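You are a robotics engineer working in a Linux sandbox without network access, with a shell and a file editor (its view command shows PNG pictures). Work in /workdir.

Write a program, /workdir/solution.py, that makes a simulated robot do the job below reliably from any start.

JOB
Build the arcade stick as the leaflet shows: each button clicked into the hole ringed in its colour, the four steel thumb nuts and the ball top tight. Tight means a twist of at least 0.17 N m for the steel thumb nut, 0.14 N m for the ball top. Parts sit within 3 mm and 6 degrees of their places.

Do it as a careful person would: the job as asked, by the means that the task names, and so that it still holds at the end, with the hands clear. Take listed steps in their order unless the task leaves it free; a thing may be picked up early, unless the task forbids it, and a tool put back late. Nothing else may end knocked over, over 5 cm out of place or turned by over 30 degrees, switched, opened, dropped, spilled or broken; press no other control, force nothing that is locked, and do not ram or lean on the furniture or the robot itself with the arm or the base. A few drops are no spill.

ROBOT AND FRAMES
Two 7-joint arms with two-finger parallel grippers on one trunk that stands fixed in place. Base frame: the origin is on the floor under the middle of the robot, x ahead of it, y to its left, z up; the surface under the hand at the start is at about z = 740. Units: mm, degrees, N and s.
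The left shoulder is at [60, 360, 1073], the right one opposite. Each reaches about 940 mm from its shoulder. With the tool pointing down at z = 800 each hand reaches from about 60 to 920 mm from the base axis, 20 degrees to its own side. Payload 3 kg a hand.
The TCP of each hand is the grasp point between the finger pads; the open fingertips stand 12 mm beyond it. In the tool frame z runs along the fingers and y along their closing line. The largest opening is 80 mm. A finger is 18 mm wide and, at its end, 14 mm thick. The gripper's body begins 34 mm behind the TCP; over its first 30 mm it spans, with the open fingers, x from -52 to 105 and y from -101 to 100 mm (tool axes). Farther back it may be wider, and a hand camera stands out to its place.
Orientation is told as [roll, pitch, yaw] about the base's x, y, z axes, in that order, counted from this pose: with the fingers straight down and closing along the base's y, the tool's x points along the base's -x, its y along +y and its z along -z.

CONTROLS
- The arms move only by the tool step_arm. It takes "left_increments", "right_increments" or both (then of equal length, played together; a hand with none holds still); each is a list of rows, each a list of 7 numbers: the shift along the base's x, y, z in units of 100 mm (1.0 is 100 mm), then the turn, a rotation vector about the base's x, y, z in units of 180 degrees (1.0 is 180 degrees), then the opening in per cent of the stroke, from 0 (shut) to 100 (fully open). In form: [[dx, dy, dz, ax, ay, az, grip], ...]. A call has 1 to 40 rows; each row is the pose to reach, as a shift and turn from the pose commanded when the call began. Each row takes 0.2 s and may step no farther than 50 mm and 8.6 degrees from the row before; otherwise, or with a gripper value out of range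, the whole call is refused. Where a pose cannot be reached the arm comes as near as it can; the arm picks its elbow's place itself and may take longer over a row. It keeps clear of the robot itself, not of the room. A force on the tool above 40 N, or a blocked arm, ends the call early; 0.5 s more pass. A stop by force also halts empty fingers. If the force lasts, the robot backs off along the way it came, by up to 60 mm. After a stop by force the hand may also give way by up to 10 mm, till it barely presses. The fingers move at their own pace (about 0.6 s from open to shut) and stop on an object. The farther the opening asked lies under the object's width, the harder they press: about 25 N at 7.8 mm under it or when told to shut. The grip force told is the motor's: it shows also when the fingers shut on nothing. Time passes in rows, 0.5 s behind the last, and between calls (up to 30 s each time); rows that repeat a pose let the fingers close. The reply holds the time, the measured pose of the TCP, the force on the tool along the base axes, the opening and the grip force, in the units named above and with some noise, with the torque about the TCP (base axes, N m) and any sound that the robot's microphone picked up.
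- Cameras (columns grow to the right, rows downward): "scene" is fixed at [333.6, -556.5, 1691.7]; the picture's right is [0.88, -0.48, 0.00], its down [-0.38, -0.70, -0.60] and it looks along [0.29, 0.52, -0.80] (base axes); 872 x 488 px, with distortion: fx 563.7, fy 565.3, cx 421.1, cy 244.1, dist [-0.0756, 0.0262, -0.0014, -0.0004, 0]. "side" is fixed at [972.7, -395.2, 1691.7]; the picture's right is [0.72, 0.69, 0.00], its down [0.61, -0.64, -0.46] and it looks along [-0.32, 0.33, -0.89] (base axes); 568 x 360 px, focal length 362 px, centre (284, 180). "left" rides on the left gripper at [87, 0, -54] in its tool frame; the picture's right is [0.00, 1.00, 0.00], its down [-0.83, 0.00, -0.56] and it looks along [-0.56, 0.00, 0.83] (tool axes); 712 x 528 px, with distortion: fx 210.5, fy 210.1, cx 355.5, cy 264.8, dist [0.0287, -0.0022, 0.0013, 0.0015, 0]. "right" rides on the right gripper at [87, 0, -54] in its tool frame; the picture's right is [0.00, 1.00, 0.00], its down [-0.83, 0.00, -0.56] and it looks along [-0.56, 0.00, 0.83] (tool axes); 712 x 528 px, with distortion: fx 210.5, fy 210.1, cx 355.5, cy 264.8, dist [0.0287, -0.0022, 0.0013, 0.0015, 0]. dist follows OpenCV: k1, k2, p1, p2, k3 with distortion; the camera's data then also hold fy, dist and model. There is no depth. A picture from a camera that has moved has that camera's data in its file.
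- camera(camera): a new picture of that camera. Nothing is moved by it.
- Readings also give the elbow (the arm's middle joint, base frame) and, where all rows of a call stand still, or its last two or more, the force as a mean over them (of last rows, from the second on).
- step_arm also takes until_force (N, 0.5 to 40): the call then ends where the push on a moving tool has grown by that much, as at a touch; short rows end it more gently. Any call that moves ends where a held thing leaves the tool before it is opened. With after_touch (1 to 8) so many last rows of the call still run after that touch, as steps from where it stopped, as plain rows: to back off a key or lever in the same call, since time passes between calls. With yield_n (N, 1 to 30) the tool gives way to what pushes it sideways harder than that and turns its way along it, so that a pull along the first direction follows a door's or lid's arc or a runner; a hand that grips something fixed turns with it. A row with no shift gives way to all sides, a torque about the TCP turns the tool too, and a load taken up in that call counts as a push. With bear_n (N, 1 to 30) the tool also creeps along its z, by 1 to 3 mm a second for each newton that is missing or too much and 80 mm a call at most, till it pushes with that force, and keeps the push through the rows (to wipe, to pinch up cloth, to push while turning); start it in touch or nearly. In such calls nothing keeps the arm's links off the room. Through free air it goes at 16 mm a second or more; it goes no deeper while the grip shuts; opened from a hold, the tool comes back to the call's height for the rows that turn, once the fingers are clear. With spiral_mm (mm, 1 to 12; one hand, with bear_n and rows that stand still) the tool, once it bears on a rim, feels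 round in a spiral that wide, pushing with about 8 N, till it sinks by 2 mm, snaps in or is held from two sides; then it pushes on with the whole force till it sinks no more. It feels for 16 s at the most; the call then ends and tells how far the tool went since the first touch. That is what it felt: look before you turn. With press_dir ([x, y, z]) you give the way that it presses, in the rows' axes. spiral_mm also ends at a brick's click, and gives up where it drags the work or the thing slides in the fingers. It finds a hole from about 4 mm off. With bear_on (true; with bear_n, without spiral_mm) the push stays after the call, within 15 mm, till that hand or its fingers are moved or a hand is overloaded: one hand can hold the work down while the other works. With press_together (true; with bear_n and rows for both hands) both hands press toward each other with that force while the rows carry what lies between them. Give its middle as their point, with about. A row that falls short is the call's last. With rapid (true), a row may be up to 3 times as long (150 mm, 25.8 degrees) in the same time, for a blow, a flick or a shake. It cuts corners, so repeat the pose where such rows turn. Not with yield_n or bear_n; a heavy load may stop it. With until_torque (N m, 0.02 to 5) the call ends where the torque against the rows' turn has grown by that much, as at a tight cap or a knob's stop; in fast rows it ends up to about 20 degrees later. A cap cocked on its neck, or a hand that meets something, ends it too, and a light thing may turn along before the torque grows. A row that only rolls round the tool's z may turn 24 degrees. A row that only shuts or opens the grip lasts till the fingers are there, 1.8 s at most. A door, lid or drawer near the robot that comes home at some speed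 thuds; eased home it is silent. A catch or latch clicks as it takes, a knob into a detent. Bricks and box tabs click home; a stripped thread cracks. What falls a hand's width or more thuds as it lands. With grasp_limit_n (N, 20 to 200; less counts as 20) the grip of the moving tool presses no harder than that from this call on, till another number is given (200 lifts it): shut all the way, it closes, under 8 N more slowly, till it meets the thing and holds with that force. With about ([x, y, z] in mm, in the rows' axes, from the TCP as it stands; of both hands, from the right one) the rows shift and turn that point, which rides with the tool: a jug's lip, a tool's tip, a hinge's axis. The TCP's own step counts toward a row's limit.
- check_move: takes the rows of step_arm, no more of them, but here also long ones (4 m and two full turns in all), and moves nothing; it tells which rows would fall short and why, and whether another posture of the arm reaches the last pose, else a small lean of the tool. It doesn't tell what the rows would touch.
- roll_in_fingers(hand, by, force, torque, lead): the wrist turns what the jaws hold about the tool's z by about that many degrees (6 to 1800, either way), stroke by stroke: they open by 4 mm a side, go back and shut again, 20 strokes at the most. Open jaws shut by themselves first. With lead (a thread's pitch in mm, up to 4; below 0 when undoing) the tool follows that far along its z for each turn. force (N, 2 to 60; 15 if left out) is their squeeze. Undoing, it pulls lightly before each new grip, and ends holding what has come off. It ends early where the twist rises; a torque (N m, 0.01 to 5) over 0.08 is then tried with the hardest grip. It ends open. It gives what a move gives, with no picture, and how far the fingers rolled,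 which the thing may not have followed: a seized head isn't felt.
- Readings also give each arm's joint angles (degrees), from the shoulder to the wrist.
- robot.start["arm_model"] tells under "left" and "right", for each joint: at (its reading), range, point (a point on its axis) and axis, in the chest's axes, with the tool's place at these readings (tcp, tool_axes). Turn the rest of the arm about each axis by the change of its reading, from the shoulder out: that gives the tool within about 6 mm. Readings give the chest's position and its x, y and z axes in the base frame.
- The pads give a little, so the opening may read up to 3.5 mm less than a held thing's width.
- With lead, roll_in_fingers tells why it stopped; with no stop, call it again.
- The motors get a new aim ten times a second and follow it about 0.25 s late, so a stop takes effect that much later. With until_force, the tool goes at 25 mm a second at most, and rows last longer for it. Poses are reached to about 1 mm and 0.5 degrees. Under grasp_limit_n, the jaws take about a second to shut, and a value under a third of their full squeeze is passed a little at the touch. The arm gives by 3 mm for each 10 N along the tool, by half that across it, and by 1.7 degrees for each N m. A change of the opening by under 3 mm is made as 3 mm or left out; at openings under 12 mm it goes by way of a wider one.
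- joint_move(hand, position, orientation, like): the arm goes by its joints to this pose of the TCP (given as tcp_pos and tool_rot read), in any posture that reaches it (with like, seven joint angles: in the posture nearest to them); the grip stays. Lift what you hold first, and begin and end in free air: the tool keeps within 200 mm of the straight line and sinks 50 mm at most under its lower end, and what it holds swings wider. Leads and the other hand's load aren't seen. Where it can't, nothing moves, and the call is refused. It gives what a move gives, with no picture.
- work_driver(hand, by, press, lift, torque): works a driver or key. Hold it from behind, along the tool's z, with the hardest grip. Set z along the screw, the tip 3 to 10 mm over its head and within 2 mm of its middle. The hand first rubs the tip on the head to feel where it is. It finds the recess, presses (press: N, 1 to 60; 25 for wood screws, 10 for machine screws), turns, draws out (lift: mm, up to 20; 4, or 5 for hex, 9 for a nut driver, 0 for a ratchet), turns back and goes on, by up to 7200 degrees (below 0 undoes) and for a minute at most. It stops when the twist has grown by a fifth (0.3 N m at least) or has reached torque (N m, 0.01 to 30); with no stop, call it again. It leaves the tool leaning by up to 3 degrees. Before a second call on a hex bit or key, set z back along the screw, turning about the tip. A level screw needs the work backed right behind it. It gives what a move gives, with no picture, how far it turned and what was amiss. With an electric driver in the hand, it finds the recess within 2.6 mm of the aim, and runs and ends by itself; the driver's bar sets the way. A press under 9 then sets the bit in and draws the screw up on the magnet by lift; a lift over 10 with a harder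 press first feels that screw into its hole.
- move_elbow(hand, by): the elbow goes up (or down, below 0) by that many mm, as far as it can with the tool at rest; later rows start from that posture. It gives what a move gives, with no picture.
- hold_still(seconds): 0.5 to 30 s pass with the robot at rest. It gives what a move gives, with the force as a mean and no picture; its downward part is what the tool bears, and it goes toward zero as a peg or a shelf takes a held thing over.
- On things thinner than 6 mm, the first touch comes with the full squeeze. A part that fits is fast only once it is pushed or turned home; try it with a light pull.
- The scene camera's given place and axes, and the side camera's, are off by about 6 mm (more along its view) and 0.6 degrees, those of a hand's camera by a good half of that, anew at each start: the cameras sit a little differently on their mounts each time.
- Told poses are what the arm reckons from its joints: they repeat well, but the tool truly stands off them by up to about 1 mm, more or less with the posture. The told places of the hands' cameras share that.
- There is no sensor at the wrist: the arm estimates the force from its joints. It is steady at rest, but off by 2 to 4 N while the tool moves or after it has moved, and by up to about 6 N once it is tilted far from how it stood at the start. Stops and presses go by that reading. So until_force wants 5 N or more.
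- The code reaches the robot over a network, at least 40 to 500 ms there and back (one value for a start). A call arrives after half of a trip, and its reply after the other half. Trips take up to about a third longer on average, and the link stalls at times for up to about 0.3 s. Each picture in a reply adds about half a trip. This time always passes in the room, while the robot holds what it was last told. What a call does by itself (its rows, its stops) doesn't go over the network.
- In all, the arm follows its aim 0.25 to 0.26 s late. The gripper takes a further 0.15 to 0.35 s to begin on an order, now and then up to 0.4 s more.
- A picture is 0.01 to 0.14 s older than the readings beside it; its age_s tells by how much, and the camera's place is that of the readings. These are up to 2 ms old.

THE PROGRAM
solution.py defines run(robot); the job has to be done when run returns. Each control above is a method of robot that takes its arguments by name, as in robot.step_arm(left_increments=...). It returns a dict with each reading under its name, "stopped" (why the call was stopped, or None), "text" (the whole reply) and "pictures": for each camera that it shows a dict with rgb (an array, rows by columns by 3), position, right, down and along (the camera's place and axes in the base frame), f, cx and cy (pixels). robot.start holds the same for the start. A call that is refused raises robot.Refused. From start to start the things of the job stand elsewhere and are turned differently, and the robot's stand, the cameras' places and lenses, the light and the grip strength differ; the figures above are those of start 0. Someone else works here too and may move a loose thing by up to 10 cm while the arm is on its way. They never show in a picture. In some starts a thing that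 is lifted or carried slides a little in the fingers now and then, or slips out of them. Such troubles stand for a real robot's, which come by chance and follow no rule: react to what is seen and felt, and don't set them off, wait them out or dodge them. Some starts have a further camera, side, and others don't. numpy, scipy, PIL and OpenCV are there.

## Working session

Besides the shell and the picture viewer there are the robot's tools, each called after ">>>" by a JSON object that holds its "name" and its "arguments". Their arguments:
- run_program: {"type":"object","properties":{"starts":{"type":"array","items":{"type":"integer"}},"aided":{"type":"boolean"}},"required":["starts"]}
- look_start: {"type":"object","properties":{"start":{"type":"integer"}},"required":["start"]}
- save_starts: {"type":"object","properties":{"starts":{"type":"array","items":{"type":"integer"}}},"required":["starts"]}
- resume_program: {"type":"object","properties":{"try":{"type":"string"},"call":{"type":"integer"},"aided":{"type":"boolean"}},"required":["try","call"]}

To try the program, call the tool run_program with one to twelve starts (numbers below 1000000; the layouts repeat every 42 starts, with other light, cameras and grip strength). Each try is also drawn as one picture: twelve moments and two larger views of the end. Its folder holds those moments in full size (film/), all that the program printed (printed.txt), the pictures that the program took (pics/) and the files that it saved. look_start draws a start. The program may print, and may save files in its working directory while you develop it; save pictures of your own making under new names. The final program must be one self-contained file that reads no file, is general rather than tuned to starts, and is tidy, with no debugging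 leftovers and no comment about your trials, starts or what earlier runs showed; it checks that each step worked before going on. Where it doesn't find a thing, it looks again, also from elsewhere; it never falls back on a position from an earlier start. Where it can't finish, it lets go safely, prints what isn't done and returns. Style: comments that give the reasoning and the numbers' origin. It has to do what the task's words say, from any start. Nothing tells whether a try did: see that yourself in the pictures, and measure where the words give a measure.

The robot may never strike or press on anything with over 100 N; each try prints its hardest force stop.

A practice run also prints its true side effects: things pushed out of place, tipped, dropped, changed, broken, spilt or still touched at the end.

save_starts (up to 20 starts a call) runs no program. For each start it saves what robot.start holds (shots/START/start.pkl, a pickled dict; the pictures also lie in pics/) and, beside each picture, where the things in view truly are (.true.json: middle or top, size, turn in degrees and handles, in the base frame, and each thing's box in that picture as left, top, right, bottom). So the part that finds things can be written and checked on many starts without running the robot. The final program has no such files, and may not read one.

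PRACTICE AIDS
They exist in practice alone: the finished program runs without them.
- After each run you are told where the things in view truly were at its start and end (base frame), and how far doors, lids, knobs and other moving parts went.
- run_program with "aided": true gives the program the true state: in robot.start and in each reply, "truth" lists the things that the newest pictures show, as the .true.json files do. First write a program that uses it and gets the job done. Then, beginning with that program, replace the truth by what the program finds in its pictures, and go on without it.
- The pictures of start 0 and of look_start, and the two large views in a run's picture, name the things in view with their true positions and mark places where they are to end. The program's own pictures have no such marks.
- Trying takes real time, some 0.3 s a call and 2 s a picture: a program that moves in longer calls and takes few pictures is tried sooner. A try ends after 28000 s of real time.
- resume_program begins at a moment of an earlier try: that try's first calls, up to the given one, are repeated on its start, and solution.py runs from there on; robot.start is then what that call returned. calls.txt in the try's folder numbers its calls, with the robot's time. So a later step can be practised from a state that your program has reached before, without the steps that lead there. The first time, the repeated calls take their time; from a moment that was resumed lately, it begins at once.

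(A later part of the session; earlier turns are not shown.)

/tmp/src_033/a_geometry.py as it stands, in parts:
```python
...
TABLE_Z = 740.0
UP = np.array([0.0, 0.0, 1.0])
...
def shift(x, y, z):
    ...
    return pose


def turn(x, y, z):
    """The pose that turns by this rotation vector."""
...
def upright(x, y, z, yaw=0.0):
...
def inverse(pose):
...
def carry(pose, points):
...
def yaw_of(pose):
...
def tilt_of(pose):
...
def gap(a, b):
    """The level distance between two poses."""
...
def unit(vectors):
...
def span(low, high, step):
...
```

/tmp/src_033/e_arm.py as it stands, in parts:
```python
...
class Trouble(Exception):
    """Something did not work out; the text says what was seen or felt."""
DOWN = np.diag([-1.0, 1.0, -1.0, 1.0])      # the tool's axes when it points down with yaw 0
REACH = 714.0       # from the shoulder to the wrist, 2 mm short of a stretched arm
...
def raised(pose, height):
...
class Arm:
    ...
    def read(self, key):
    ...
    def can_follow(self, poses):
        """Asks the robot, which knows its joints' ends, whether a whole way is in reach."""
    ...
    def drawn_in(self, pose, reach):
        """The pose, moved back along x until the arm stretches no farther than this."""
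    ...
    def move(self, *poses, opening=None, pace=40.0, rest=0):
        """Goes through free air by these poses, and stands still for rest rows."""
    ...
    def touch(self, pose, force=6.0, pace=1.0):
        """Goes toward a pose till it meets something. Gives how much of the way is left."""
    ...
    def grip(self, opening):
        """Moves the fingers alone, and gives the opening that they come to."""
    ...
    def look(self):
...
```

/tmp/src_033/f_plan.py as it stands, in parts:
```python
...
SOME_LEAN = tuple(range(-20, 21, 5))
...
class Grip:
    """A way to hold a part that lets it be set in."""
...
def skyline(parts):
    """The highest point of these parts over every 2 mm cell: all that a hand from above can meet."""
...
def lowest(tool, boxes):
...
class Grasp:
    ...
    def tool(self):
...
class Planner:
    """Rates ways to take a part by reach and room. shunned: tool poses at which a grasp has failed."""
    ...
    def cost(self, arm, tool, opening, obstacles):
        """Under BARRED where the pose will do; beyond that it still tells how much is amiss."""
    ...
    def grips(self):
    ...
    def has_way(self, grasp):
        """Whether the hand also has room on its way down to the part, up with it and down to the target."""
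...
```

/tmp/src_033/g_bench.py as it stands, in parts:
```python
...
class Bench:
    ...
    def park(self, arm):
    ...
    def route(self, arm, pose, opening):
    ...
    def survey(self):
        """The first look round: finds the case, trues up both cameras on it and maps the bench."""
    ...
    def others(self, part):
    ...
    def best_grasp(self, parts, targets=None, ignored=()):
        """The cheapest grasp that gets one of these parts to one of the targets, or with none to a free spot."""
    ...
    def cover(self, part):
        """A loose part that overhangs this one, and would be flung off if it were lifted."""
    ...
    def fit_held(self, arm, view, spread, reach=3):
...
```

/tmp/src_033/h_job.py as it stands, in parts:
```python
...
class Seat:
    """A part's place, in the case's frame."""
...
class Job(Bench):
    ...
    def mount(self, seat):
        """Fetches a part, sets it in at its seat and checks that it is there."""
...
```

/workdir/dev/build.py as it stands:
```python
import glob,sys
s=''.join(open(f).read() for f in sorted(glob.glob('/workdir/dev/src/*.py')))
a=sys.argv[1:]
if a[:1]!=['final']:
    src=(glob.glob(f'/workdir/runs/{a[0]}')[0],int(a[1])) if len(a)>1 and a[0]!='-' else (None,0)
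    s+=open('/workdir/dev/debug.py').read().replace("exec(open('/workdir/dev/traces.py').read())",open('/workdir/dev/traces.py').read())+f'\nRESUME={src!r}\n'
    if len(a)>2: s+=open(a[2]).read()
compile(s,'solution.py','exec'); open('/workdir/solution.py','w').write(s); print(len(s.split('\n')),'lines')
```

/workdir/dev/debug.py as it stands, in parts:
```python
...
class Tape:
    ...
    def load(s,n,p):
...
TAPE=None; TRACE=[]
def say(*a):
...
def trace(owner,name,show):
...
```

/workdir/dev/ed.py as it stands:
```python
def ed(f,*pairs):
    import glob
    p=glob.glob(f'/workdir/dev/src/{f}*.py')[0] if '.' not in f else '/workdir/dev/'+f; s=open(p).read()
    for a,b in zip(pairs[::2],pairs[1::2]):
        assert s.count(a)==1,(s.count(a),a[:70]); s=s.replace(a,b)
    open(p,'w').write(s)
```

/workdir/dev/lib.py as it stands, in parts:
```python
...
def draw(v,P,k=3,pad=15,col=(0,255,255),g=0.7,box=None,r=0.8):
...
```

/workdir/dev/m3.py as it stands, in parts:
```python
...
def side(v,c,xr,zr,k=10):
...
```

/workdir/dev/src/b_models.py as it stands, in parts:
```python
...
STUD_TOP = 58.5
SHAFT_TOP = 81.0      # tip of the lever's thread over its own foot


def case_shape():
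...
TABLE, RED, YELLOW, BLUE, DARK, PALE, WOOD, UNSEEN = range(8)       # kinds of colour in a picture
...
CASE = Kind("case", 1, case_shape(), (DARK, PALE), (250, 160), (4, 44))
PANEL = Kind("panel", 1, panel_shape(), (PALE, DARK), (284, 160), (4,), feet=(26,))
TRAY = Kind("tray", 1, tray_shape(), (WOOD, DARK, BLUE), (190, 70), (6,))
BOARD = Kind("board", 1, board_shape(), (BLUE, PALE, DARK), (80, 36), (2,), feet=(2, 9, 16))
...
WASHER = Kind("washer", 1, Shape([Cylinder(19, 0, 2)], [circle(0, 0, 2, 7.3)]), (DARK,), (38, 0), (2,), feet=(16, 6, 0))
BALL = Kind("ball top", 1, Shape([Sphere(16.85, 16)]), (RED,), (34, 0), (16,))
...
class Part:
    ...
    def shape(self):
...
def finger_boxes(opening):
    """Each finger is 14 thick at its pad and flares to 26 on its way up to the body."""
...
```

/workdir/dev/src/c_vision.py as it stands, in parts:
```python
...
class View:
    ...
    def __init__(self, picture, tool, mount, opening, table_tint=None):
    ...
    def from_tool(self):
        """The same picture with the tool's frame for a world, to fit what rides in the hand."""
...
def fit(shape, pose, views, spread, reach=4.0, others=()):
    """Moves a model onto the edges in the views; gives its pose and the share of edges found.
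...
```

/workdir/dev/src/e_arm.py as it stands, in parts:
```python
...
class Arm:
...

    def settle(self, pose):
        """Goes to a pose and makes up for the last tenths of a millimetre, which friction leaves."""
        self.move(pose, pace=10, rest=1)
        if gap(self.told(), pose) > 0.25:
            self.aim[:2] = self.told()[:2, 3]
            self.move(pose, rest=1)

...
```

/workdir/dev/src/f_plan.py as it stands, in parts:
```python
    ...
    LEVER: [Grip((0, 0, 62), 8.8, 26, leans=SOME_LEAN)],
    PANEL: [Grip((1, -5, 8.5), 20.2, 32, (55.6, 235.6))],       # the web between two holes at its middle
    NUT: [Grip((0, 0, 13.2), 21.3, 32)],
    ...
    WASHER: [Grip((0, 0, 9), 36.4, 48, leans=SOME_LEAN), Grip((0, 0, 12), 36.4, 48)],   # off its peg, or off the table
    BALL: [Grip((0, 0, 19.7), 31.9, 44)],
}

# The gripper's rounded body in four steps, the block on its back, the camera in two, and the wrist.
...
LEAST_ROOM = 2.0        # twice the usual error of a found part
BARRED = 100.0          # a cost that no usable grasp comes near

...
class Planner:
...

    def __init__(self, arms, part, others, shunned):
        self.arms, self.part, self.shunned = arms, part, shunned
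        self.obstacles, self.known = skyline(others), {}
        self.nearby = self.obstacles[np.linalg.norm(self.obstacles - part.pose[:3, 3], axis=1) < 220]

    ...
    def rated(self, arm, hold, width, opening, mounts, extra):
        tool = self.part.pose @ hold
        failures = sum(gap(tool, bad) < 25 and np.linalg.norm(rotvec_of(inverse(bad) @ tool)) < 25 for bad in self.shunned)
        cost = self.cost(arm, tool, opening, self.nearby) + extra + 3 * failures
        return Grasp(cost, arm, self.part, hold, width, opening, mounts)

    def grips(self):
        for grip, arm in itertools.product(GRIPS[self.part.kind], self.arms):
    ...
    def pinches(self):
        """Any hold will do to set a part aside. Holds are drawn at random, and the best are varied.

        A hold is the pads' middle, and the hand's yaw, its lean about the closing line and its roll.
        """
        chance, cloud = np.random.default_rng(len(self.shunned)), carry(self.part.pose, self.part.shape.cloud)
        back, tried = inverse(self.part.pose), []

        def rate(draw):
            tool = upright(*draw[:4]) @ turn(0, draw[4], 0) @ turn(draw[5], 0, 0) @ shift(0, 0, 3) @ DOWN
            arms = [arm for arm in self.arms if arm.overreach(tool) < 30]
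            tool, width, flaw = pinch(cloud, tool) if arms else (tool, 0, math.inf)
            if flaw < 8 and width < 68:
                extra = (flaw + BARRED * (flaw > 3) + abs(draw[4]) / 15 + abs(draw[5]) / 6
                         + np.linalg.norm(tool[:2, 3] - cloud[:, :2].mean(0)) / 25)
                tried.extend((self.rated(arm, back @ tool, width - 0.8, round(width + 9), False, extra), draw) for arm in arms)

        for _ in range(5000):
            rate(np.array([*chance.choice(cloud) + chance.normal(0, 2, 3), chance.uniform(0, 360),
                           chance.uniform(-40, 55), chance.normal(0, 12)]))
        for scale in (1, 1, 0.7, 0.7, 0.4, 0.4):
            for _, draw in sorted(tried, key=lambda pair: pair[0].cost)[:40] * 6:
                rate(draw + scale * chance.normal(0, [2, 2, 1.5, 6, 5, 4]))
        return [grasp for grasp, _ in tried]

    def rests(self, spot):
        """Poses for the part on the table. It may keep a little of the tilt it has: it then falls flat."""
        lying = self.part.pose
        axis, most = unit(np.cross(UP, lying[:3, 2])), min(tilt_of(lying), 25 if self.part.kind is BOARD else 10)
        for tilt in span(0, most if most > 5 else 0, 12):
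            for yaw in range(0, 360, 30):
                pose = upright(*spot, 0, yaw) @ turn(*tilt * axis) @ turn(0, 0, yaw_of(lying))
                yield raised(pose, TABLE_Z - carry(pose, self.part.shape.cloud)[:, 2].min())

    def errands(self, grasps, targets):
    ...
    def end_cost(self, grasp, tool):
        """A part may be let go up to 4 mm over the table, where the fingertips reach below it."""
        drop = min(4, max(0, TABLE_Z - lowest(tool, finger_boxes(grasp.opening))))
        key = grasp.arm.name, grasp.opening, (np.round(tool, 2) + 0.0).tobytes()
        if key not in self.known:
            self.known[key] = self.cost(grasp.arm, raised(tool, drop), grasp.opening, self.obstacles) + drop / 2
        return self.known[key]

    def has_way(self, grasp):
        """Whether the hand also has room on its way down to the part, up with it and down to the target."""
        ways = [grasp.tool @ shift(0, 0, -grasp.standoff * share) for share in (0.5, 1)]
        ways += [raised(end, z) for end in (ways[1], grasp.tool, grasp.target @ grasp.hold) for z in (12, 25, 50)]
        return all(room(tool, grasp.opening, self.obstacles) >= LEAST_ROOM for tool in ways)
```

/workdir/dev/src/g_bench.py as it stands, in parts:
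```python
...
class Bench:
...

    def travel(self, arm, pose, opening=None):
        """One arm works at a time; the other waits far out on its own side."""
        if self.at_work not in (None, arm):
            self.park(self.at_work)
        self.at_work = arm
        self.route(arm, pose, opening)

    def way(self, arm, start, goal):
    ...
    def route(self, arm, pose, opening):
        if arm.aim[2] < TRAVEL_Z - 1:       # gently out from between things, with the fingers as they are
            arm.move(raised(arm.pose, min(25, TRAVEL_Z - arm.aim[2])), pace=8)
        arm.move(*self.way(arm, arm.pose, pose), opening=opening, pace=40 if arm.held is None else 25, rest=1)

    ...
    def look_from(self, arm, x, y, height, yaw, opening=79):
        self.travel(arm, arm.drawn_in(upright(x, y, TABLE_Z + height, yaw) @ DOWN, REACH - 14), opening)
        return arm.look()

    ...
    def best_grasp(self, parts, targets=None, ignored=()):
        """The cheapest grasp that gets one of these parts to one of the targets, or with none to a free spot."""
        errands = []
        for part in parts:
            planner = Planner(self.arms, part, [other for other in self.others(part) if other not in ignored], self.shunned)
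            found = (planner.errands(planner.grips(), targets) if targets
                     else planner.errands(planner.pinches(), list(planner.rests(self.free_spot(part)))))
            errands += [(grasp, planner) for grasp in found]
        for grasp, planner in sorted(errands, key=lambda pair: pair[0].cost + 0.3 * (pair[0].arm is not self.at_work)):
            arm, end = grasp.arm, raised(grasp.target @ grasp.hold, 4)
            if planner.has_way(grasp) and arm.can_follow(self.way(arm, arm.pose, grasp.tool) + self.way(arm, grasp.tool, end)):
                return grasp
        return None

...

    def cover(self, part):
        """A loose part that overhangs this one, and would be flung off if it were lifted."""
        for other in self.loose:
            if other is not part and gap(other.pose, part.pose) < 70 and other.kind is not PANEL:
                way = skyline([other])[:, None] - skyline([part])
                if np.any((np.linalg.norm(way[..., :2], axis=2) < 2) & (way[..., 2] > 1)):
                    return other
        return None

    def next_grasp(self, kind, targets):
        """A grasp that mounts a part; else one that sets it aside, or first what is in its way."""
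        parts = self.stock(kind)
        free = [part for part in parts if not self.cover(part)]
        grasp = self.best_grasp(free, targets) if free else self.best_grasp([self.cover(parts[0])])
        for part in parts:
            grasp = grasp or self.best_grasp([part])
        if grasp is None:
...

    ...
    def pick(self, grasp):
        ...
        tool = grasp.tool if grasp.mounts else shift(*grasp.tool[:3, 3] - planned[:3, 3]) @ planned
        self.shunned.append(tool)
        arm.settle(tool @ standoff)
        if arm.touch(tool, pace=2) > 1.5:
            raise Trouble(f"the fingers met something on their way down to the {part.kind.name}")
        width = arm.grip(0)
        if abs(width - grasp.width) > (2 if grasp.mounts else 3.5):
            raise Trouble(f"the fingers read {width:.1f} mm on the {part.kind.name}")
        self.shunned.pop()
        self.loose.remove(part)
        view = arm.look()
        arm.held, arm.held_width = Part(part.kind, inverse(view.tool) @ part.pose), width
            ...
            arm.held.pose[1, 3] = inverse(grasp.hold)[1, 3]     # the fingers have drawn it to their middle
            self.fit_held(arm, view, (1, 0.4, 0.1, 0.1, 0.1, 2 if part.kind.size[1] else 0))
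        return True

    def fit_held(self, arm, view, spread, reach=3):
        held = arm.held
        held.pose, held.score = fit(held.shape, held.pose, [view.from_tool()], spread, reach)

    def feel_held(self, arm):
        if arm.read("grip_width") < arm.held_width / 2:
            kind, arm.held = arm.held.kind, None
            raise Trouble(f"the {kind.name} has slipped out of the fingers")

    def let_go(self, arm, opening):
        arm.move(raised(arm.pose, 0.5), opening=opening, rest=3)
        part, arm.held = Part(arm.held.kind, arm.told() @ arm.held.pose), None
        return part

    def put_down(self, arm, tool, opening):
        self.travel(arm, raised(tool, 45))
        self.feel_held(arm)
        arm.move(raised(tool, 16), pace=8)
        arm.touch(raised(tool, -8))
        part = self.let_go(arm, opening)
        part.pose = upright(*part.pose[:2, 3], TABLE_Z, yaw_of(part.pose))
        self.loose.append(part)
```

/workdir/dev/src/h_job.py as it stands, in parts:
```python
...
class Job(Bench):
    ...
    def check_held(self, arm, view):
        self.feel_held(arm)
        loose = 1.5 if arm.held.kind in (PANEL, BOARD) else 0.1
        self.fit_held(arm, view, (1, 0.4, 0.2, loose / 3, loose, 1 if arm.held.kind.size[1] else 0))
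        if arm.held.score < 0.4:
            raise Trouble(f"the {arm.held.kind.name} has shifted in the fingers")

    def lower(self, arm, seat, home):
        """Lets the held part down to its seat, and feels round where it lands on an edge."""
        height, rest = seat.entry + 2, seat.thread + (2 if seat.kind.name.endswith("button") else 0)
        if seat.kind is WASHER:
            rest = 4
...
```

```bash
cd /workdir/dev; cat > /tmp/e.py <<'E'
from ed import ed
ed('b','''SHAFT_TOP = 81.0      # tip of the lever's thread over its own foot
''','''SHAFT_TOP = 81.0      # tip of the lever's thread over its own foot
WASHER_PEG = (-66, 0, 22)       # its top, on the tray
''','(PALE, DARK), (284, 160), (4,), feet=(26,))','(PALE, DARK), (284, 160), (4,), feet=(26,))')
ed('e','''    def settle(self, pose):''','''    def lift_elbow(self):
        """Near the shoulder the elbow swings aside and stays there, till a joint runs out of range."""
        if abs(self.read("joint angles")[2]) > 45:
            self.reply = self.robot.move_elbow(hand=self.name, by=200)

    def settle(self, pose):''')
ed('f','PANEL: [Grip((1, -5, 8.5)','PANEL: [Grip((1, -5, 4)',
'''    BALL: [Grip((0, 0, 19.7), 31.9, 44)],
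''','''    BALL: [Grip((0, 0, 19.7), 31.9, 44)],
    TRAY: [Grip((66.5, 0, 18.5), 23, 36, (0, 180), SOME_LEAN), Grip((66.5, 0, 18.5), 4, 16, (90, 270), SOME_LEAN)],  # a rail
''',
'''    def __init__(self, arms, part, others, shunned):
        self.arms, self.part, self.shunned = arms, part, shunned
''','''    def __init__(self, arms, part, others, shunned, way_out=np.eye(4)):
        self.arms, self.part, self.shunned, self.way_out = arms, part, shunned, way_out
''',
'''        cost = self.cost(arm, tool, opening, self.nearby) + extra + 3 * failures
''','''        cost = self.cost(arm, tool, opening, self.nearby) + extra + 3 * failures
        if cost < BARRED and gap(self.way_out, np.eye(4)) > 0:
            cost += self.cost(arm, self.way_out @ tool, width + 2, self.nearby) / 2 * 2 * 0.5 * 2
''',
'''        back, tried = inverse(self.part.pose), []
''','''        back, tried, lies = inverse(self.part.pose), [], self.lies()
''',
'''                extra = (flaw + BARRED * (flaw > 3) + abs(draw[4]) / 15 + abs(draw[5]) / 6
                         + np.linalg.norm(tool[:2, 3] - cloud[:, :2].mean(0)) / 25)
''','''                below = max(0, -max(lowest(lie @ back @ tool, finger_boxes(round(width + 9))) for lie in lies))
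                extra = (flaw + below / 2 + BARRED * (flaw > 3 or below > MOST_DROP) + abs(draw[4]) / 15
                         + abs(draw[5]) / 6 + np.linalg.norm(tool[:2, 3] - cloud[:, :2].mean(0)) / 25)
''',
'''    def rests(self, spot):
        """Poses for the part on the table. It may keep a little of the tilt it has: it then falls flat."""
        lying = self.part.pose
        axis, most = unit(np.cross(UP, lying[:3, 2])), min(tilt_of(lying), 25 if self.part.kind is BOARD else 10)
        for tilt in span(0, most if most > 5 else 0, 12):
            for yaw in range(0, 360, 30):
                pose = upright(*spot, 0, yaw) @ turn(*tilt * axis) @ turn(0, 0, yaw_of(lying))
                yield raised(pose, TABLE_Z - carry(pose, self.part.shape.cloud)[:, 2].min())
''','''    def lies(self):
        """How the part may be stood on the plane z = 0. It may keep a little of its tilt: it then falls flat."""
        lying = self.part.pose
        axis, most = unit(np.cross(UP, lying[:3, 2])), min(tilt_of(lying), 25 if self.part.kind is BOARD else 10)
        poses = [turn(*(tilt - tilt_of(lying)) * axis) @ shift(*-lying[:3, 3]) @ lying
                 for tilt in span(0, most if most > 5 else 0, 12)]
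        return [raised(pose, -carry(pose, self.part.shape.cloud)[:, 2].min()) for pose in poses]

    def rests(self, spot):
        return [upright(*spot, TABLE_Z, yaw) @ lie for lie in self.lies() for yaw in range(0, 360, 30)]
''',
'''        """A part may be let go up to 4 mm over the table, where the fingertips reach below it."""
        drop = min(4, max(''','''        drop = min(MOST_DROP, max(''',
'''BARRED = 100.0''','''MOST_DROP = 4.0         # a part may be let go this far over the table, where the fingertips reach below it
BARRED = 100.0''',
'for end in (ways[1], grasp.tool, grasp.target @ grasp.hold)','for end in (ways[1], self.way_out @ grasp.tool, grasp.target @ grasp.hold)',
'''            cost += self.cost(arm, self.way_out @ tool, width + 2, self.nearby) / 2 * 2 * 0.5 * 2
''','''            cost += self.cost(arm, self.way_out @ tool, width + 2, self.nearby)
''')
ed('g','''    def travel(self, arm, pose, opening=None):
        """One arm works at a time; the other waits far out on its own side."""
        if self.at_work not in (None, arm):
            self.park(self.at_work)
        self.at_work = arm
        self.route(arm, pose, opening)
''','''    def hand_over_to(self, arm):
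        """One arm works at a time; the other waits far out on its own side."""
        if self.at_work not in (None, arm):
            self.park(self.at_work)
        self.at_work = arm

    def travel(self, arm, pose, opening=None):
        self.hand_over_to(arm)
        self.route(arm, pose, opening)
''',
'''        arm.move(*self.way(arm, arm.pose, pose), opening''','''        arm.lift_elbow()
        arm.move(*self.way(arm, arm.pose, pose), opening''',
'''        self.travel(arm, arm.drawn_in(upright(x, y, TABLE_Z + height, yaw) @ DOWN, REACH - 14), opening)
''','''        pose = arm.drawn_in(upright(max(x, 370), y, TABLE_Z + height, yaw) @ DOWN, REACH - 14)
        twist = arm.twist(pose)
        self.travel(arm, pose @ turn(0, 0, twist - np.clip(twist, -135, 135)), opening)
''',
'''            planner = Planner(self.arms, part, [other for other in self.others(part) if other not in ignored], self.shunned)
''','''            others = [other for other in self.others(part) if other not in ignored]
            planner = Planner(self.arms, part, others, self.shunned, self.way_out(part))
''',
'''            if planner.has_way(grasp) and arm.can_follow(self.way(arm, arm.pose, grasp.tool) + self.way(arm, grasp.tool, end)):
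                return grasp
''','''            if planner.has_way(grasp):
                self.hand_over_to(arm)
                if arm.can_follow(self.way(arm, arm.pose, grasp.tool) + self.way(arm, grasp.tool, end)):
                    return grasp
''',
'''    def cover(self, part):
        """A loose part that overhangs this one, and would be flung off if it were lifted."""
        for other in self.loose:
            if other is not part and gap(other.pose, part.pose) < 70 and other.kind is not PANEL:
                way = skyline([other])[:, None] - skyline([part])
                if np.any((np.linalg.norm(way[..., :2], axis=2) < 2) & (way[..., 2] > 1)):
                    return other
        return None
''','''    def known(self, kind):
        return next((part for part in self.others(None) if part.kind is kind), None)

    def way_out(self, part):
        """The level shift that draws the board clear of the washer, which a straight lift might fling off."""
        tray, washer = self.known(TRAY), self.known(WASHER)
        if part.kind is not BOARD or not (tray or washer):
            return np.eye(4)
        peg = (washer.pose[:3, 3] if washer else carry(tray.pose, WASHER_PEG))[:2]
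        cloud, way = carry(part.pose, part.shape.cloud)[:, :2], unit(part.pose[:2, 3] - peg)
        return next(shift(*far * way, 0) for far in itertools.count(0, 6)
                    if np.linalg.norm(cloud + far * way - peg, axis=1).min() > 21)
''',
'''        free = [part for part in parts if not self.cover(part)]
        grasp = self.best_grasp(free, targets) if free else self.best_grasp([self.cover(parts[0])])
''','''        grasp = self.best_grasp(parts, targets)
''',
'''        self.shunned.append(tool)
        arm.settle(tool @ standoff)
        if arm.touch(tool, pace=2) > 1.5:
            raise Trouble(f"the fingers met something on their way down to the {part.kind.name}")
        width = arm.grip(0)
        if abs(width - grasp.width) > (2 if grasp.mounts else 3.5):
            raise Trouble(f"the fingers read {width:.1f} mm on the {part.kind.name}")
        self.shunned.pop()
        self.loose.remove(part)
''','''        width = self.clasp(grasp, tool)
        self.loose.remove(part)
''',
'''            self.fit_held(arm, view, (1, 0.4, 0.1, 0.1, 0.1, 2 if part.kind.size[1] else 0))
        return True
''','''            self.fit_held(arm, view, (1, 0.4, 0.1, 0.1, 0.1, 2 if part.kind.size[1] else 0))
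        if gap(self.way_out(part), np.eye(4)) > 0:
            self.draw_out(arm, self.way_out(part), view)
        return True

    def clasp(self, grasp, tool):
        """Goes the last stretch along the fingers and shuts them. Gives their width."""
        arm, name = grasp.arm, grasp.part.kind.name
        self.shunned.append(tool)
        arm.settle(tool @ shift(0, 0, -grasp.standoff))
        if arm.touch(tool, pace=2) > 1.5:
            raise Trouble(f"the fingers met something on their way down to the {name}")
        width = arm.grip(0)
        if abs(width - grasp.width) > (2 if grasp.mounts else 3.5):
            raise Trouble(f"the fingers read {width:.1f} mm on the {name}")
        self.shunned.pop()
        return width

    def draw_out(self, arm, way_out, before):
        """The board may be jammed on the peg. The loose tray then comes along, so that its wood stays
        put in the hand's picture; it is pushed back, and the other hand holds it by a rail."""
        start = arm.pose
        arm.move(raised(way_out @ start, 1), pace=3, rest=2)
        old, new = before.colours == WOOD, arm.look().colours == WOOD
        say('wood', np.sum(old & new), np.sum(old | new))
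        if np.sum(old & new) <= 0.85 * np.sum(old | new) or not self.known(TRAY):
            return
        arm.move(start, pace=3, rest=1)
        helper, tray = self.arms[1 - self.arms.index(arm)], self.known(TRAY)
        for grasp in sorted(Planner([helper], tray, self.others(tray), self.shunned).grips(), key=lambda grasp: grasp.cost):
            over = grasp.tool @ shift(0, 0, -grasp.standoff)
            if grasp.cost < BARRED and helper.can_follow(self.way(helper, helper.pose, over) + [grasp.tool]):
                self.route(helper, over, grasp.opening)
                self.clasp(grasp, grasp.tool)
                arm.touch(raised(way_out @ start, 1), force=30, pace=2)
                helper.grip(grasp.opening)
                helper.move(over, pace=8)
                self.park(helper)
                return
        raise Trouble("the board is jammed on the tray, and the other hand can't get there")
''')
ed('h','''        loose = 1.5 if arm.held.kind in (PANEL, BOARD) else 0.1
''','''        loose = 1.5 if arm.held.kind in (PANEL, BOARD) else 0.1
        held = arm.held
        tries = [fit(held.shape, shift(*slid * view.tool[2, :3]) @ held.pose, [view.from_tool()], (0.3, 0.3, 0.7, 0, 0, 0), 2)
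                 for slid in np.arange(0, -9, -1.5)]
        say('slid', np.array([score for _, score in tries]))
        pose, score = max(tries, key=lambda pair: pair[1])
        if score > tries[0][1] + 0.1:
            held.pose = pose
''')
E
PYTHONPATH=. python3 /tmp/e.py; cat >> traces.py <<'E'
trace(Arm,'lift_elbow',lambda r,a:str(a.read('joint angles').round()) if TAPE.log[-1][0]=='move_elbow' else '')
E
cat > x3.py <<'E'

def _run(robot):
    job = Job(robot)
    try:
        job.survey(); job.mount(Seat(BOARD, (45, -5, 14), 6, (0,)))
    except Trouble as trouble:
        print(f"Not done: {trouble}")
E
cat > t.py <<'E'
from replay import *
J=Job.__new__(Job)
import pickle
st=pickle.load(open('/workdir/runs/033_start7/log.pkl','rb'))[0][2]
class R: start=st
a=Arm(R,'right'); p=upright(400,-100,890,170)@DOWN; t=a.twist(p); print(t,a.twist(p@turn(0,0,t-np.clip(t,-135,135))))
p=upright(400,-300,890,130)@DOWN; t=a.twist(p); print(t,a.twist(p@turn(0,0,t-np.clip(t,-135,135))))
E
python3 t.py; python3 build.py - 0 x3.py
```

```text
87.5840113814221 87.5840113814221
74.97567826568098 74.97567826568098
1716 lines
```

```bash
cd /workdir/dev; cat >> t.py <<'E'
for y in (220,-90):
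  p=upright(600,-300,890,y)@DOWN; t=a.twist(p); print(t,a.twist(p@turn(0,0,t-np.clip(t,-135,135))))
E
python3 t.py
```

```text
87.5840113814221 87.5840113814221
74.97567826568098 74.97567826568098
168.64932753195302 135.0
-141.35067246804698 -135.0
```

>>> {"name": "run_program", "arguments": {"starts": [7,13,41,4,18,20,5,1]}}

```text
start 7: the program ran to its end; ended at 120 s after 63 calls; force stops 0; side effects: as encoder is still touched; picture: runs/034_start7/film.png
truly, at the start (base frame, mm): lever unit middle [751.0, 30.0, 780.0], turned -176.0 degrees; encoder board middle [744.0, -265.0, 762.0], turned -88.0 degrees; shaft sleeve middle [776.0, -420.0, 757.0], turned 64.0 degrees; dust washer middle [734.0, -230.0, 758.0], turned -90.0 degrees; control panel middle [625.0, 170.0, 768.0], turned 0.0 degrees; steel thumb nut middle [539.0, -391.0, 746.0], turned 18.0 degrees; steel thumb nut middle [551.0, -264.0, 746.0], turned 164.0 degrees; steel thumb nut middle [800.0, -375.0, 746.0], turned 65.0 degrees; steel thumb nut middle [878.0, -429.0, 746.0], turned 43.0 degrees; red arcade button middle [586.0, -317.0, 755.0], turned -41.0 degrees; yellow arcade button middle [567.0, -505.0, 755.0], turned -57.0 degrees; blue arcade button middle [434.0, -373.0, 755.0], turned 139.0 degrees; white arcade button middle [362.0, -443.0, 755.0], turned 13.0 degrees; blue arcade button middle [382.0, -143.0, 755.0], turned 16.0 degrees; white arcade button middle [803.0, -493.0, 755.0], turned 84.0 degrees; red arcade button middle [452.0, -203.0, 755.0], turned -11.0 degrees
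truly, at the end (base frame, mm): lever unit middle [751.0, 30.0, 780.0], turned -176.0 degrees; encoder board middle [744.0, -265.0, 762.0], turned -87.0 degrees; shaft sleeve middle [776.0, -420.0, 757.0], turned 64.0 degrees; dust washer middle [734.0, -230.0, 758.0], turned -89.0 degrees; control panel middle [625.0, 170.0, 768.0], turned 0.0 degrees; steel thumb nut middle [539.0, -391.0, 746.0], turned 18.0 degrees; steel thumb nut middle [551.0, -264.0, 746.0], turned 164.0 degrees; steel thumb nut middle [800.0, -375.0, 746.0], turned 65.0 degrees; steel thumb nut middle [878.0, -429.0, 746.0], turned 43.0 degrees; red arcade button middle [586.0, -317.0, 755.0], turned -41.0 degrees; yellow arcade button middle [567.0, -505.0, 755.0], turned -57.0 degrees; blue arcade button middle [434.0, -373.0, 755.0], turned 139.0 degrees; white arcade button middle [362.0, -443.0, 755.0], turned 13.0 degrees; blue arcade button middle [382.0, -143.0, 755.0], turned 16.0 degrees; white arcade button middle [803.0, -493.0, 755.0], turned 84.0 degrees; red arcade button middle [452.0, -203.0, 755.0], turned -11.0 degrees
Not done: the board is jammed on the tray, and the other hand can't get there
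calls 64 real 151 cpu 32

start 13: the program ran to its end; ended at 220 s after 152 calls; force stops 0; side effects: as encoder is still touched; picture: runs/034_start13/film.png
truly, at the start (base frame, mm): lever unit middle [762.0, 237.0, 780.0], turned -71.0 degrees; encoder board middle [739.0, -128.0, 764.0], turned -70.0 degrees; shaft sleeve middle [706.0, 104.0, 757.0], turned -16.0 degrees; dust washer middle [741.0, -87.0, 758.0], turned -88.0 degrees; control panel middle [541.0, 315.0, 768.0], turned -9.0 degrees; steel thumb nut middle [754.0, -264.0, 746.0], turned -120.0 degrees; steel thumb nut middle [551.0, -256.0, 746.0], turned -104.0 degrees; steel thumb nut middle [552.0, -204.0, 746.0], turned 139.0 degrees; steel thumb nut middle [610.0, -200.0, 746.0], turned -90.0 degrees; red arcade button middle [467.0, 119.0, 755.0], turned -37.0 degrees; yellow arcade button middle [579.0, -150.0, 755.0], turned -32.0 degrees; blue arcade button middle [439.0, -16.0, 755.0], turned 47.0 degrees; white arcade button middle [699.0, -205.0, 755.0], turned 87.0 degrees; blue arcade button middle [368.0, -237.0, 755.0], turned -124.0 degrees; white arcade button middle [461.0, -242.0, 755.0], turned -66.0 degrees; red arcade button middle [451.0, -94.0, 755.0], turned -43.0 degrees
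truly, at the end (base frame, mm): lever unit middle [762.0, 237.0, 780.0], turned -71.0 degrees; encoder board middle [592.0, 3.0, 778.0], turned -90.0 degrees; shaft sleeve middle [706.0, 104.0, 757.0], turned -16.0 degrees; dust washer middle [608.0, 41.0, 785.0], turned -106.0 degrees; control panel middle [541.0, 315.0, 768.0], turned -9.0 degrees; steel thumb nut middle [754.0, -264.0, 746.0], turned -120.0 degrees; steel thumb nut middle [551.0, -256.0, 746.0], turned -104.0 degrees; steel thumb nut middle [552.0, -204.0, 746.0], turned 139.0 degrees; steel thumb nut middle [610.0, -200.0, 746.0], turned -90.0 degrees; red arcade button middle [467.0, 119.0, 755.0], turned -37.0 degrees; yellow arcade button middle [579.0, -150.0, 755.0], turned -32.0 degrees; blue arcade button middle [439.0, -16.0, 755.0], turned 47.0 degrees; white arcade button middle [699.0, -205.0, 755.0], turned 87.0 degrees; blue arcade button middle [368.0, -237.0, 755.0], turned -124.0 degrees; white arcade button middle [461.0, -242.0, 755.0], turned -66.0 degrees; red arcade button middle [451.0, -94.0, 755.0], turned -43.0 degrees
Not done: the board does not go in
calls 153 real 176 cpu 25

start 41: the program ran to its end; ended at 187 s after 87 calls; force stops 0; side effects: none; picture: runs/034_start41/film.png
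truly, at the start (base frame, mm): lever unit middle [754.0, 152.0, 780.0], turned -27.0 degrees; encoder board middle [720.0, -136.0, 752.0], turned -91.0 degrees; shaft sleeve middle [609.0, -260.0, 757.0], turned 76.0 degrees; dust washer middle [750.0, -122.0, 757.0], turned -90.0 degrees; control panel middle [537.0, 279.0, 768.0], turned -22.0 degrees; steel thumb nut middle [525.0, -234.0, 746.0], turned 40.0 degrees; steel thumb nut middle [545.0, -377.0, 746.0], turned 106.0 degrees; steel thumb nut middle [623.0, -423.0, 746.0], turned -50.0 degrees; steel thumb nut middle [769.0, -214.0, 746.0], turned -140.0 degrees; red arcade button middle [660.0, -281.0, 755.0], turned 65.0 degrees; yellow arcade button middle [442.0, -189.0, 755.0], turned -164.0 degrees; blue arcade button middle [391.0, 16.0, 755.0], turned -123.0 degrees; white arcade button middle [591.0, -212.0, 755.0], turned -34.0 degrees; blue arcade button middle [377.0, -289.0, 755.0], turned -143.0 degrees; white arcade button middle [646.0, -349.0, 755.0], turned 168.0 degrees; red arcade button middle [711.0, -219.0, 755.0], turned -13.0 degrees
truly, at the end (base frame, mm): lever unit middle [754.0, 152.0, 780.0], turned -27.0 degrees; encoder board middle [590.0, -45.0, 760.0], turned -90.0 degrees; shaft sleeve middle [609.0, -260.0, 757.0], turned 76.0 degrees; dust washer middle [750.0, -122.0, 757.0], turned -90.0 degrees; control panel middle [537.0, 279.0, 768.0], turned -22.0 degrees; steel thumb nut middle [525.0, -234.0, 746.0], turned 40.0 degrees; steel thumb nut middle [545.0, -377.0, 746.0], turned 106.0 degrees; steel thumb nut middle [623.0, -423.0, 746.0], turned -50.0 degrees; steel thumb nut middle [769.0, -214.0, 746.0], turned -140.0 degrees; red arcade button middle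 [660.0, -281.0, 755.0], turned 65.0 degrees; yellow arcade button middle [442.0, -189.0, 755.0], turned -164.0 degrees; blue arcade button middle [391.0, 16.0, 755.0], turned -123.0 degrees; white arcade button middle [591.0, -212.0, 755.0], turned -34.0 degrees; blue arcade button middle [377.0, -289.0, 755.0], turned -143.0 degrees; white arcade button middle [646.0, -349.0, 755.0], turned 168.0 degrees; red arcade button middle [711.0, -219.0, 755.0], turned -13.0 degrees
calls 88 real 184 cpu 34

start 4: the program ran to its end; ended at 149 s after 77 calls; force stops 0; side effects: as washer is still touched; picture: runs/034_start4/film.png
truly, at the start (base frame, mm): lever unit middle [743.0, 206.0, 780.0], turned 146.0 degrees; encoder board middle [747.0, -74.0, 756.0], turned -159.0 degrees; shaft sleeve middle [513.0, -171.0, 757.0], turned 85.0 degrees; dust washer middle [745.0, -50.0, 760.0], turned -98.0 degrees; control panel middle [643.0, 378.0, 768.0], turned -8.0 degrees; steel thumb nut middle [434.0, -147.0, 746.0], turned 116.0 degrees; steel thumb nut middle [361.0, -121.0, 746.0], turned 143.0 degrees; steel thumb nut middle [625.0, -319.0, 746.0], turned 21.0 degrees; steel thumb nut middle [577.0, -302.0, 746.0], turned -159.0 degrees; red arcade button middle [673.0, -159.0, 755.0], turned 107.0 degrees; yellow arcade button middle [406.0, 27.0, 755.0], turned -38.0 degrees; blue arcade button middle [603.0, -148.0, 755.0], turned -77.0 degrees; white arcade button middle [788.0, -242.0, 755.0], turned 159.0 degrees; blue arcade button middle [474.0, -267.0, 755.0], turned -100.0 degrees; white arcade button middle [639.0, -64.0, 755.0], turned -89.0 degrees; red arcade button middle [774.0, -174.0, 755.0], turned -27.0 degrees
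truly, at the end (base frame, mm): lever unit middle [743.0, 206.0, 780.0], turned 146.0 degrees; encoder board middle [731.0, -82.0, 765.0], turned -174.0 degrees; shaft sleeve middle [513.0, -171.0, 757.0], turned 85.0 degrees; dust washer middle [741.0, -62.0, 759.0], turned -116.0 degrees; control panel middle [643.0, 378.0, 768.0], turned -8.0 degrees; steel thumb nut middle [434.0, -147.0, 746.0], turned 116.0 degrees; steel thumb nut middle [361.0, -121.0, 746.0], turned 143.0 degrees; steel thumb nut middle [625.0, -319.0, 746.0], turned 21.0 degrees; steel thumb nut middle [577.0, -302.0, 746.0], turned -159.0 degrees; red arcade button middle [673.0, -159.0, 755.0], turned 107.0 degrees; yellow arcade button middle [406.0, 27.0, 755.0], turned -38.0 degrees; blue arcade button middle [603.0, -148.0, 755.0], turned -77.0 degrees; white arcade button middle [788.0, -242.0, 755.0], turned 159.0 degrees; blue arcade button middle [474.0, -267.0, 755.0], turned -100.0 degrees; white arcade button middle [639.0, -64.0, 755.0], turned -89.0 degrees; red arcade button middle [774.0, -174.0, 755.0], turned -27.0 degrees
Not done: the fingers met something on their way down to the board
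calls 78 real 156 cpu 37

start 18: the program ran to its end; ended at 201 s after 131 calls; force stops 0; side effects: none; picture: runs/034_start18/film.png
truly, at the start (base frame, mm): lever unit middle [794.0, 237.0, 780.0], turned -92.0 degrees; encoder board middle [801.0, -44.0, 750.0], turned 145.0 degrees; shaft sleeve middle [707.0, 269.0, 757.0], turned -84.0 degrees; dust washer middle [811.0, -1.0, 760.0], turned -84.0 degrees; control panel middle [673.0, 383.0, 768.0], turned 3.0 degrees; steel thumb nut middle [661.0, -101.0, 746.0], turned 178.0 degrees; steel thumb nut middle [700.0, -82.0, 746.0], turned -85.0 degrees; steel thumb nut middle [474.0, -178.0, 746.0], turned 73.0 degrees; steel thumb nut middle [822.0, -282.0, 746.0], turned 49.0 degrees; red arcade button middle [822.0, -148.0, 755.0], turned 23.0 degrees; yellow arcade button middle [578.0, -100.0, 755.0], turned -177.0 degrees; blue arcade button middle [593.0, -227.0, 755.0], turned 166.0 degrees; white arcade button middle [473.0, 60.0, 755.0], turned -10.0 degrees; blue arcade button middle [439.0, -59.0, 755.0], turned -40.0 degrees; white arcade button middle [884.0, -205.0, 755.0], turned 38.0 degrees; red arcade button middle [649.0, -295.0, 755.0], turned -45.0 degrees
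truly, at the end (base frame, mm): lever unit middle [794.0, 237.0, 780.0], turned -92.0 degrees; encoder board middle [640.0, 55.0, 760.0], turned -90.0 degrees; shaft sleeve middle [707.0, 269.0, 757.0], turned -84.0 degrees; dust washer middle [811.0, -1.0, 760.0], turned -84.0 degrees; control panel middle [673.0, 383.0, 768.0], turned 3.0 degrees; steel thumb nut middle [661.0, -101.0, 746.0], turned 178.0 degrees; steel thumb nut middle [700.0, -82.0, 746.0], turned -85.0 degrees; steel thumb nut middle [474.0, -178.0, 746.0], turned 73.0 degrees; steel thumb nut middle [822.0, -282.0, 746.0], turned 49.0 degrees; red arcade button middle [822.0, -148.0, 755.0], turned 23.0 degrees; yellow arcade button middle [578.0, -100.0, 755.0], turned -177.0 degrees; blue arcade button middle [593.0, -227.0, 755.0], turned 166.0 degrees; white arcade button middle [473.0, 60.0, 755.0], turned -10.0 degrees; blue arcade button middle [439.0, -59.0, 755.0], turned -40.0 degrees; white arcade button middle [884.0, -205.0, 755.0], turned 38.0 degrees; red arcade button middle [649.0, -295.0, 755.0], turned -45.0 degrees
calls 132 real 221 cpu 37

start 20: the program ran to its end; ended at 133 s after 59 calls; force stops 0; side effects: as encoder is still touched; picture: runs/034_start20/film.png
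truly, at the start (base frame, mm): lever unit middle [811.0, 28.0, 780.0], turned -67.0 degrees; encoder board middle [786.0, -244.0, 750.0], turned 174.0 degrees; shaft sleeve middle [722.0, -496.0, 757.0], turned 49.0 degrees; dust washer middle [798.0, -207.0, 760.0], turned -89.0 degrees; control panel middle [587.0, 163.0, 768.0], turned -8.0 degrees; steel thumb nut middle [751.0, -346.0, 746.0], turned -164.0 degrees; steel thumb nut middle [653.0, -417.0, 746.0], turned 25.0 degrees; steel thumb nut middle [803.0, -411.0, 746.0], turned 9.0 degrees; steel thumb nut middle [579.0, -324.0, 746.0], turned 79.0 degrees; red arcade button middle [903.0, -473.0, 755.0], turned 105.0 degrees; yellow arcade button middle [804.0, -519.0, 755.0], turned -8.0 degrees; blue arcade button middle [513.0, -296.0, 755.0], turned -159.0 degrees; white arcade button middle [684.0, -289.0, 755.0], turned -77.0 degrees; blue arcade button middle [582.0, -392.0, 755.0], turned -5.0 degrees; white arcade button middle [816.0, -342.0, 755.0], turned -70.0 degrees; red arcade button middle [516.0, -210.0, 755.0], turned -48.0 degrees
truly, at the end (base frame, mm): lever unit middle [811.0, 28.0, 780.0], turned -67.0 degrees; encoder board middle [786.0, -244.0, 751.0], turned 174.0 degrees; shaft sleeve middle [722.0, -496.0, 757.0], turned 49.0 degrees; dust washer middle [798.0, -207.0, 760.0], turned -89.0 degrees; control panel middle [587.0, 163.0, 768.0], turned -8.0 degrees; steel thumb nut middle [751.0, -346.0, 746.0], turned -164.0 degrees; steel thumb nut middle [653.0, -417.0, 746.0], turned 25.0 degrees; steel thumb nut middle [803.0, -411.0, 746.0], turned 9.0 degrees; steel thumb nut middle [579.0, -324.0, 746.0], turned 79.0 degrees; red arcade button middle [903.0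, -473.0, 755.0], turned 105.0 degrees; yellow arcade button middle [804.0, -519.0, 755.0], turned -8.0 degrees; blue arcade button middle [513.0, -296.0, 755.0], turned -159.0 degrees; white arcade button middle [684.0, -289.0, 755.0], turned -77.0 degrees; blue arcade button middle [582.0, -392.0, 755.0], turned -5.0 degrees; white arcade button middle [816.0, -342.0, 755.0], turned -70.0 degrees; red arcade button middle [516.0, -210.0, 755.0], turned -48.0 degrees
Not done: the board is jammed on the tray, and the other hand can't get there
calls 60 real 150 cpu 33

start 5: the program ran to its end; ended at 153 s after 68 calls; force stops 0; side effects: none; picture: runs/034_start5/film.png
truly, at the start (base frame, mm): lever unit middle [748.0, 185.0, 780.0], turned -96.0 degrees; encoder board middle [796.0, 19.0, 761.0], turned -92.0 degrees; shaft sleeve middle [828.0, -156.0, 757.0], turned 8.0 degrees; dust washer middle [793.0, -92.0, 757.0], turned -92.0 degrees; control panel middle [683.0, 315.0, 768.0], turned 1.0 degrees; steel thumb nut middle [633.0, -365.0, 746.0], turned -121.0 degrees; steel thumb nut middle [438.0, -285.0, 746.0], turned -48.0 degrees; steel thumb nut middle [632.0, -190.0, 746.0], turned 92.0 degrees; steel thumb nut middle [632.0, -300.0, 746.0], turned -158.0 degrees; red arcade button middle [819.0, -434.0, 755.0], turned -109.0 degrees; yellow arcade button middle [422.0, -116.0, 755.0], turned -108.0 degrees; blue arcade button middle [608.0, -251.0, 755.0], turned 87.0 degrees; white arcade button middle [719.0, -293.0, 755.0], turned -152.0 degrees; blue arcade button middle [730.0, -206.0, 755.0], turned 61.0 degrees; white arcade button middle [506.0, -47.0, 755.0], turned -39.0 degrees; red arcade button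 middle [936.0, -346.0, 755.0], turned -20.0 degrees
truly, at the end (base frame, mm): lever unit middle [748.0, 185.0, 780.0], turned -96.0 degrees; encoder board middle [416.0, 60.0, 746.0], turned -151.0 degrees; shaft sleeve middle [828.0, -156.0, 757.0], turned 8.0 degrees; dust washer middle [793.0, -92.0, 757.0], turned -92.0 degrees; control panel middle [683.0, 315.0, 768.0], turned 1.0 degrees; steel thumb nut middle [633.0, -365.0, 746.0], turned -121.0 degrees; steel thumb nut middle [438.0, -285.0, 746.0], turned -48.0 degrees; steel thumb nut middle [632.0, -190.0, 746.0], turned 92.0 degrees; steel thumb nut middle [632.0, -300.0, 746.0], turned -158.0 degrees; red arcade button middle [819.0, -434.0, 755.0], turned -109.0 degrees; yellow arcade button middle [422.0, -116.0, 755.0], turned -108.0 degrees; blue arcade button middle [608.0, -251.0, 755.0], turned 87.0 degrees; white arcade button middle [719.0, -293.0, 755.0], turned -152.0 degrees; blue arcade button middle [730.0, -206.0, 755.0], turned 61.0 degrees; white arcade button middle [506.0, -47.0, 755.0], turned -39.0 degrees; red arcade button middle [936.0, -346.0, 755.0], turned -20.0 degrees
Not done: the fingers met something on their way down to the board
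calls 69 real 159 cpu 32

start 1: the program ran to its end; ended at 172 s after 82 calls; force stops 0; side effects: none; picture: runs/034_start1/film.png
truly, at the start (base frame, mm): lever unit middle [738.0, 211.0, 780.0], turned 7.0 degrees; encoder board middle [741.0, 94.0, 758.0], turned -10.0 degrees; shaft sleeve middle [661.0, -65.0, 757.0], turned -50.0 degrees; dust washer middle [763.0, -23.0, 757.0], turned -85.0 degrees; control panel middle [571.0, 371.0, 768.0], turned -6.0 degrees; steel thumb nut middle [382.0, -180.0, 746.0], turned -18.0 degrees; steel thumb nut middle [523.0, -238.0, 746.0], turned 149.0 degrees; steel thumb nut middle [624.0, -197.0, 746.0], turned -112.0 degrees; steel thumb nut middle [703.0, -224.0, 746.0], turned 82.0 degrees; red arcade button middle [756.0, -177.0, 755.0], turned -3.0 degrees; yellow arcade button middle [538.0, -87.0, 755.0], turned 76.0 degrees; blue arcade button middle [378.0, 52.0, 755.0], turned 12.0 degrees; white arcade button middle [900.0, -200.0, 755.0], turned 161.0 degrees; blue arcade button middle [435.0, -60.0, 755.0], turned -102.0 degrees; white arcade button middle [663.0, -142.0, 755.0], turned -46.0 degrees; red arcade button middle [732.0, -100.0, 755.0], turned -121.0 degrees
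truly, at the end (base frame, mm): lever unit middle [738.0, 211.0, 780.0], turned 7.0 degrees; encoder board middle [590.0, 55.0, 760.0], turned -90.0 degrees; shaft sleeve middle [661.0, -65.0, 757.0], turned -50.0 degrees; dust washer middle [763.0, -23.0, 757.0], turned -85.0 degrees; control panel middle [571.0, 371.0, 768.0], turned -6.0 degrees; steel thumb nut middle [382.0, -180.0, 746.0], turned -18.0 degrees; steel thumb nut middle [523.0, -238.0, 746.0], turned 149.0 degrees; steel thumb nut middle [624.0, -197.0, 746.0], turned -112.0 degrees; steel thumb nut middle [703.0, -224.0, 746.0], turned 82.0 degrees; red arcade button middle [756.0, -177.0, 755.0], turned -3.0 degrees; yellow arcade button middle [538.0, -87.0, 755.0], turned 76.0 degrees; blue arcade button middle [378.0, 52.0, 755.0], turned 12.0 degrees; white arcade button middle [900.0, -200.0, 755.0], turned 161.0 degrees; blue arcade button middle [435.0, -60.0, 755.0], turned -102.0 degrees; white arcade button middle [663.0, -142.0, 755.0], turned -46.0 degrees; red arcade button middle [732.0, -100.0, 755.0], turned -121.0 degrees
calls 83 real 192 cpu 39
```

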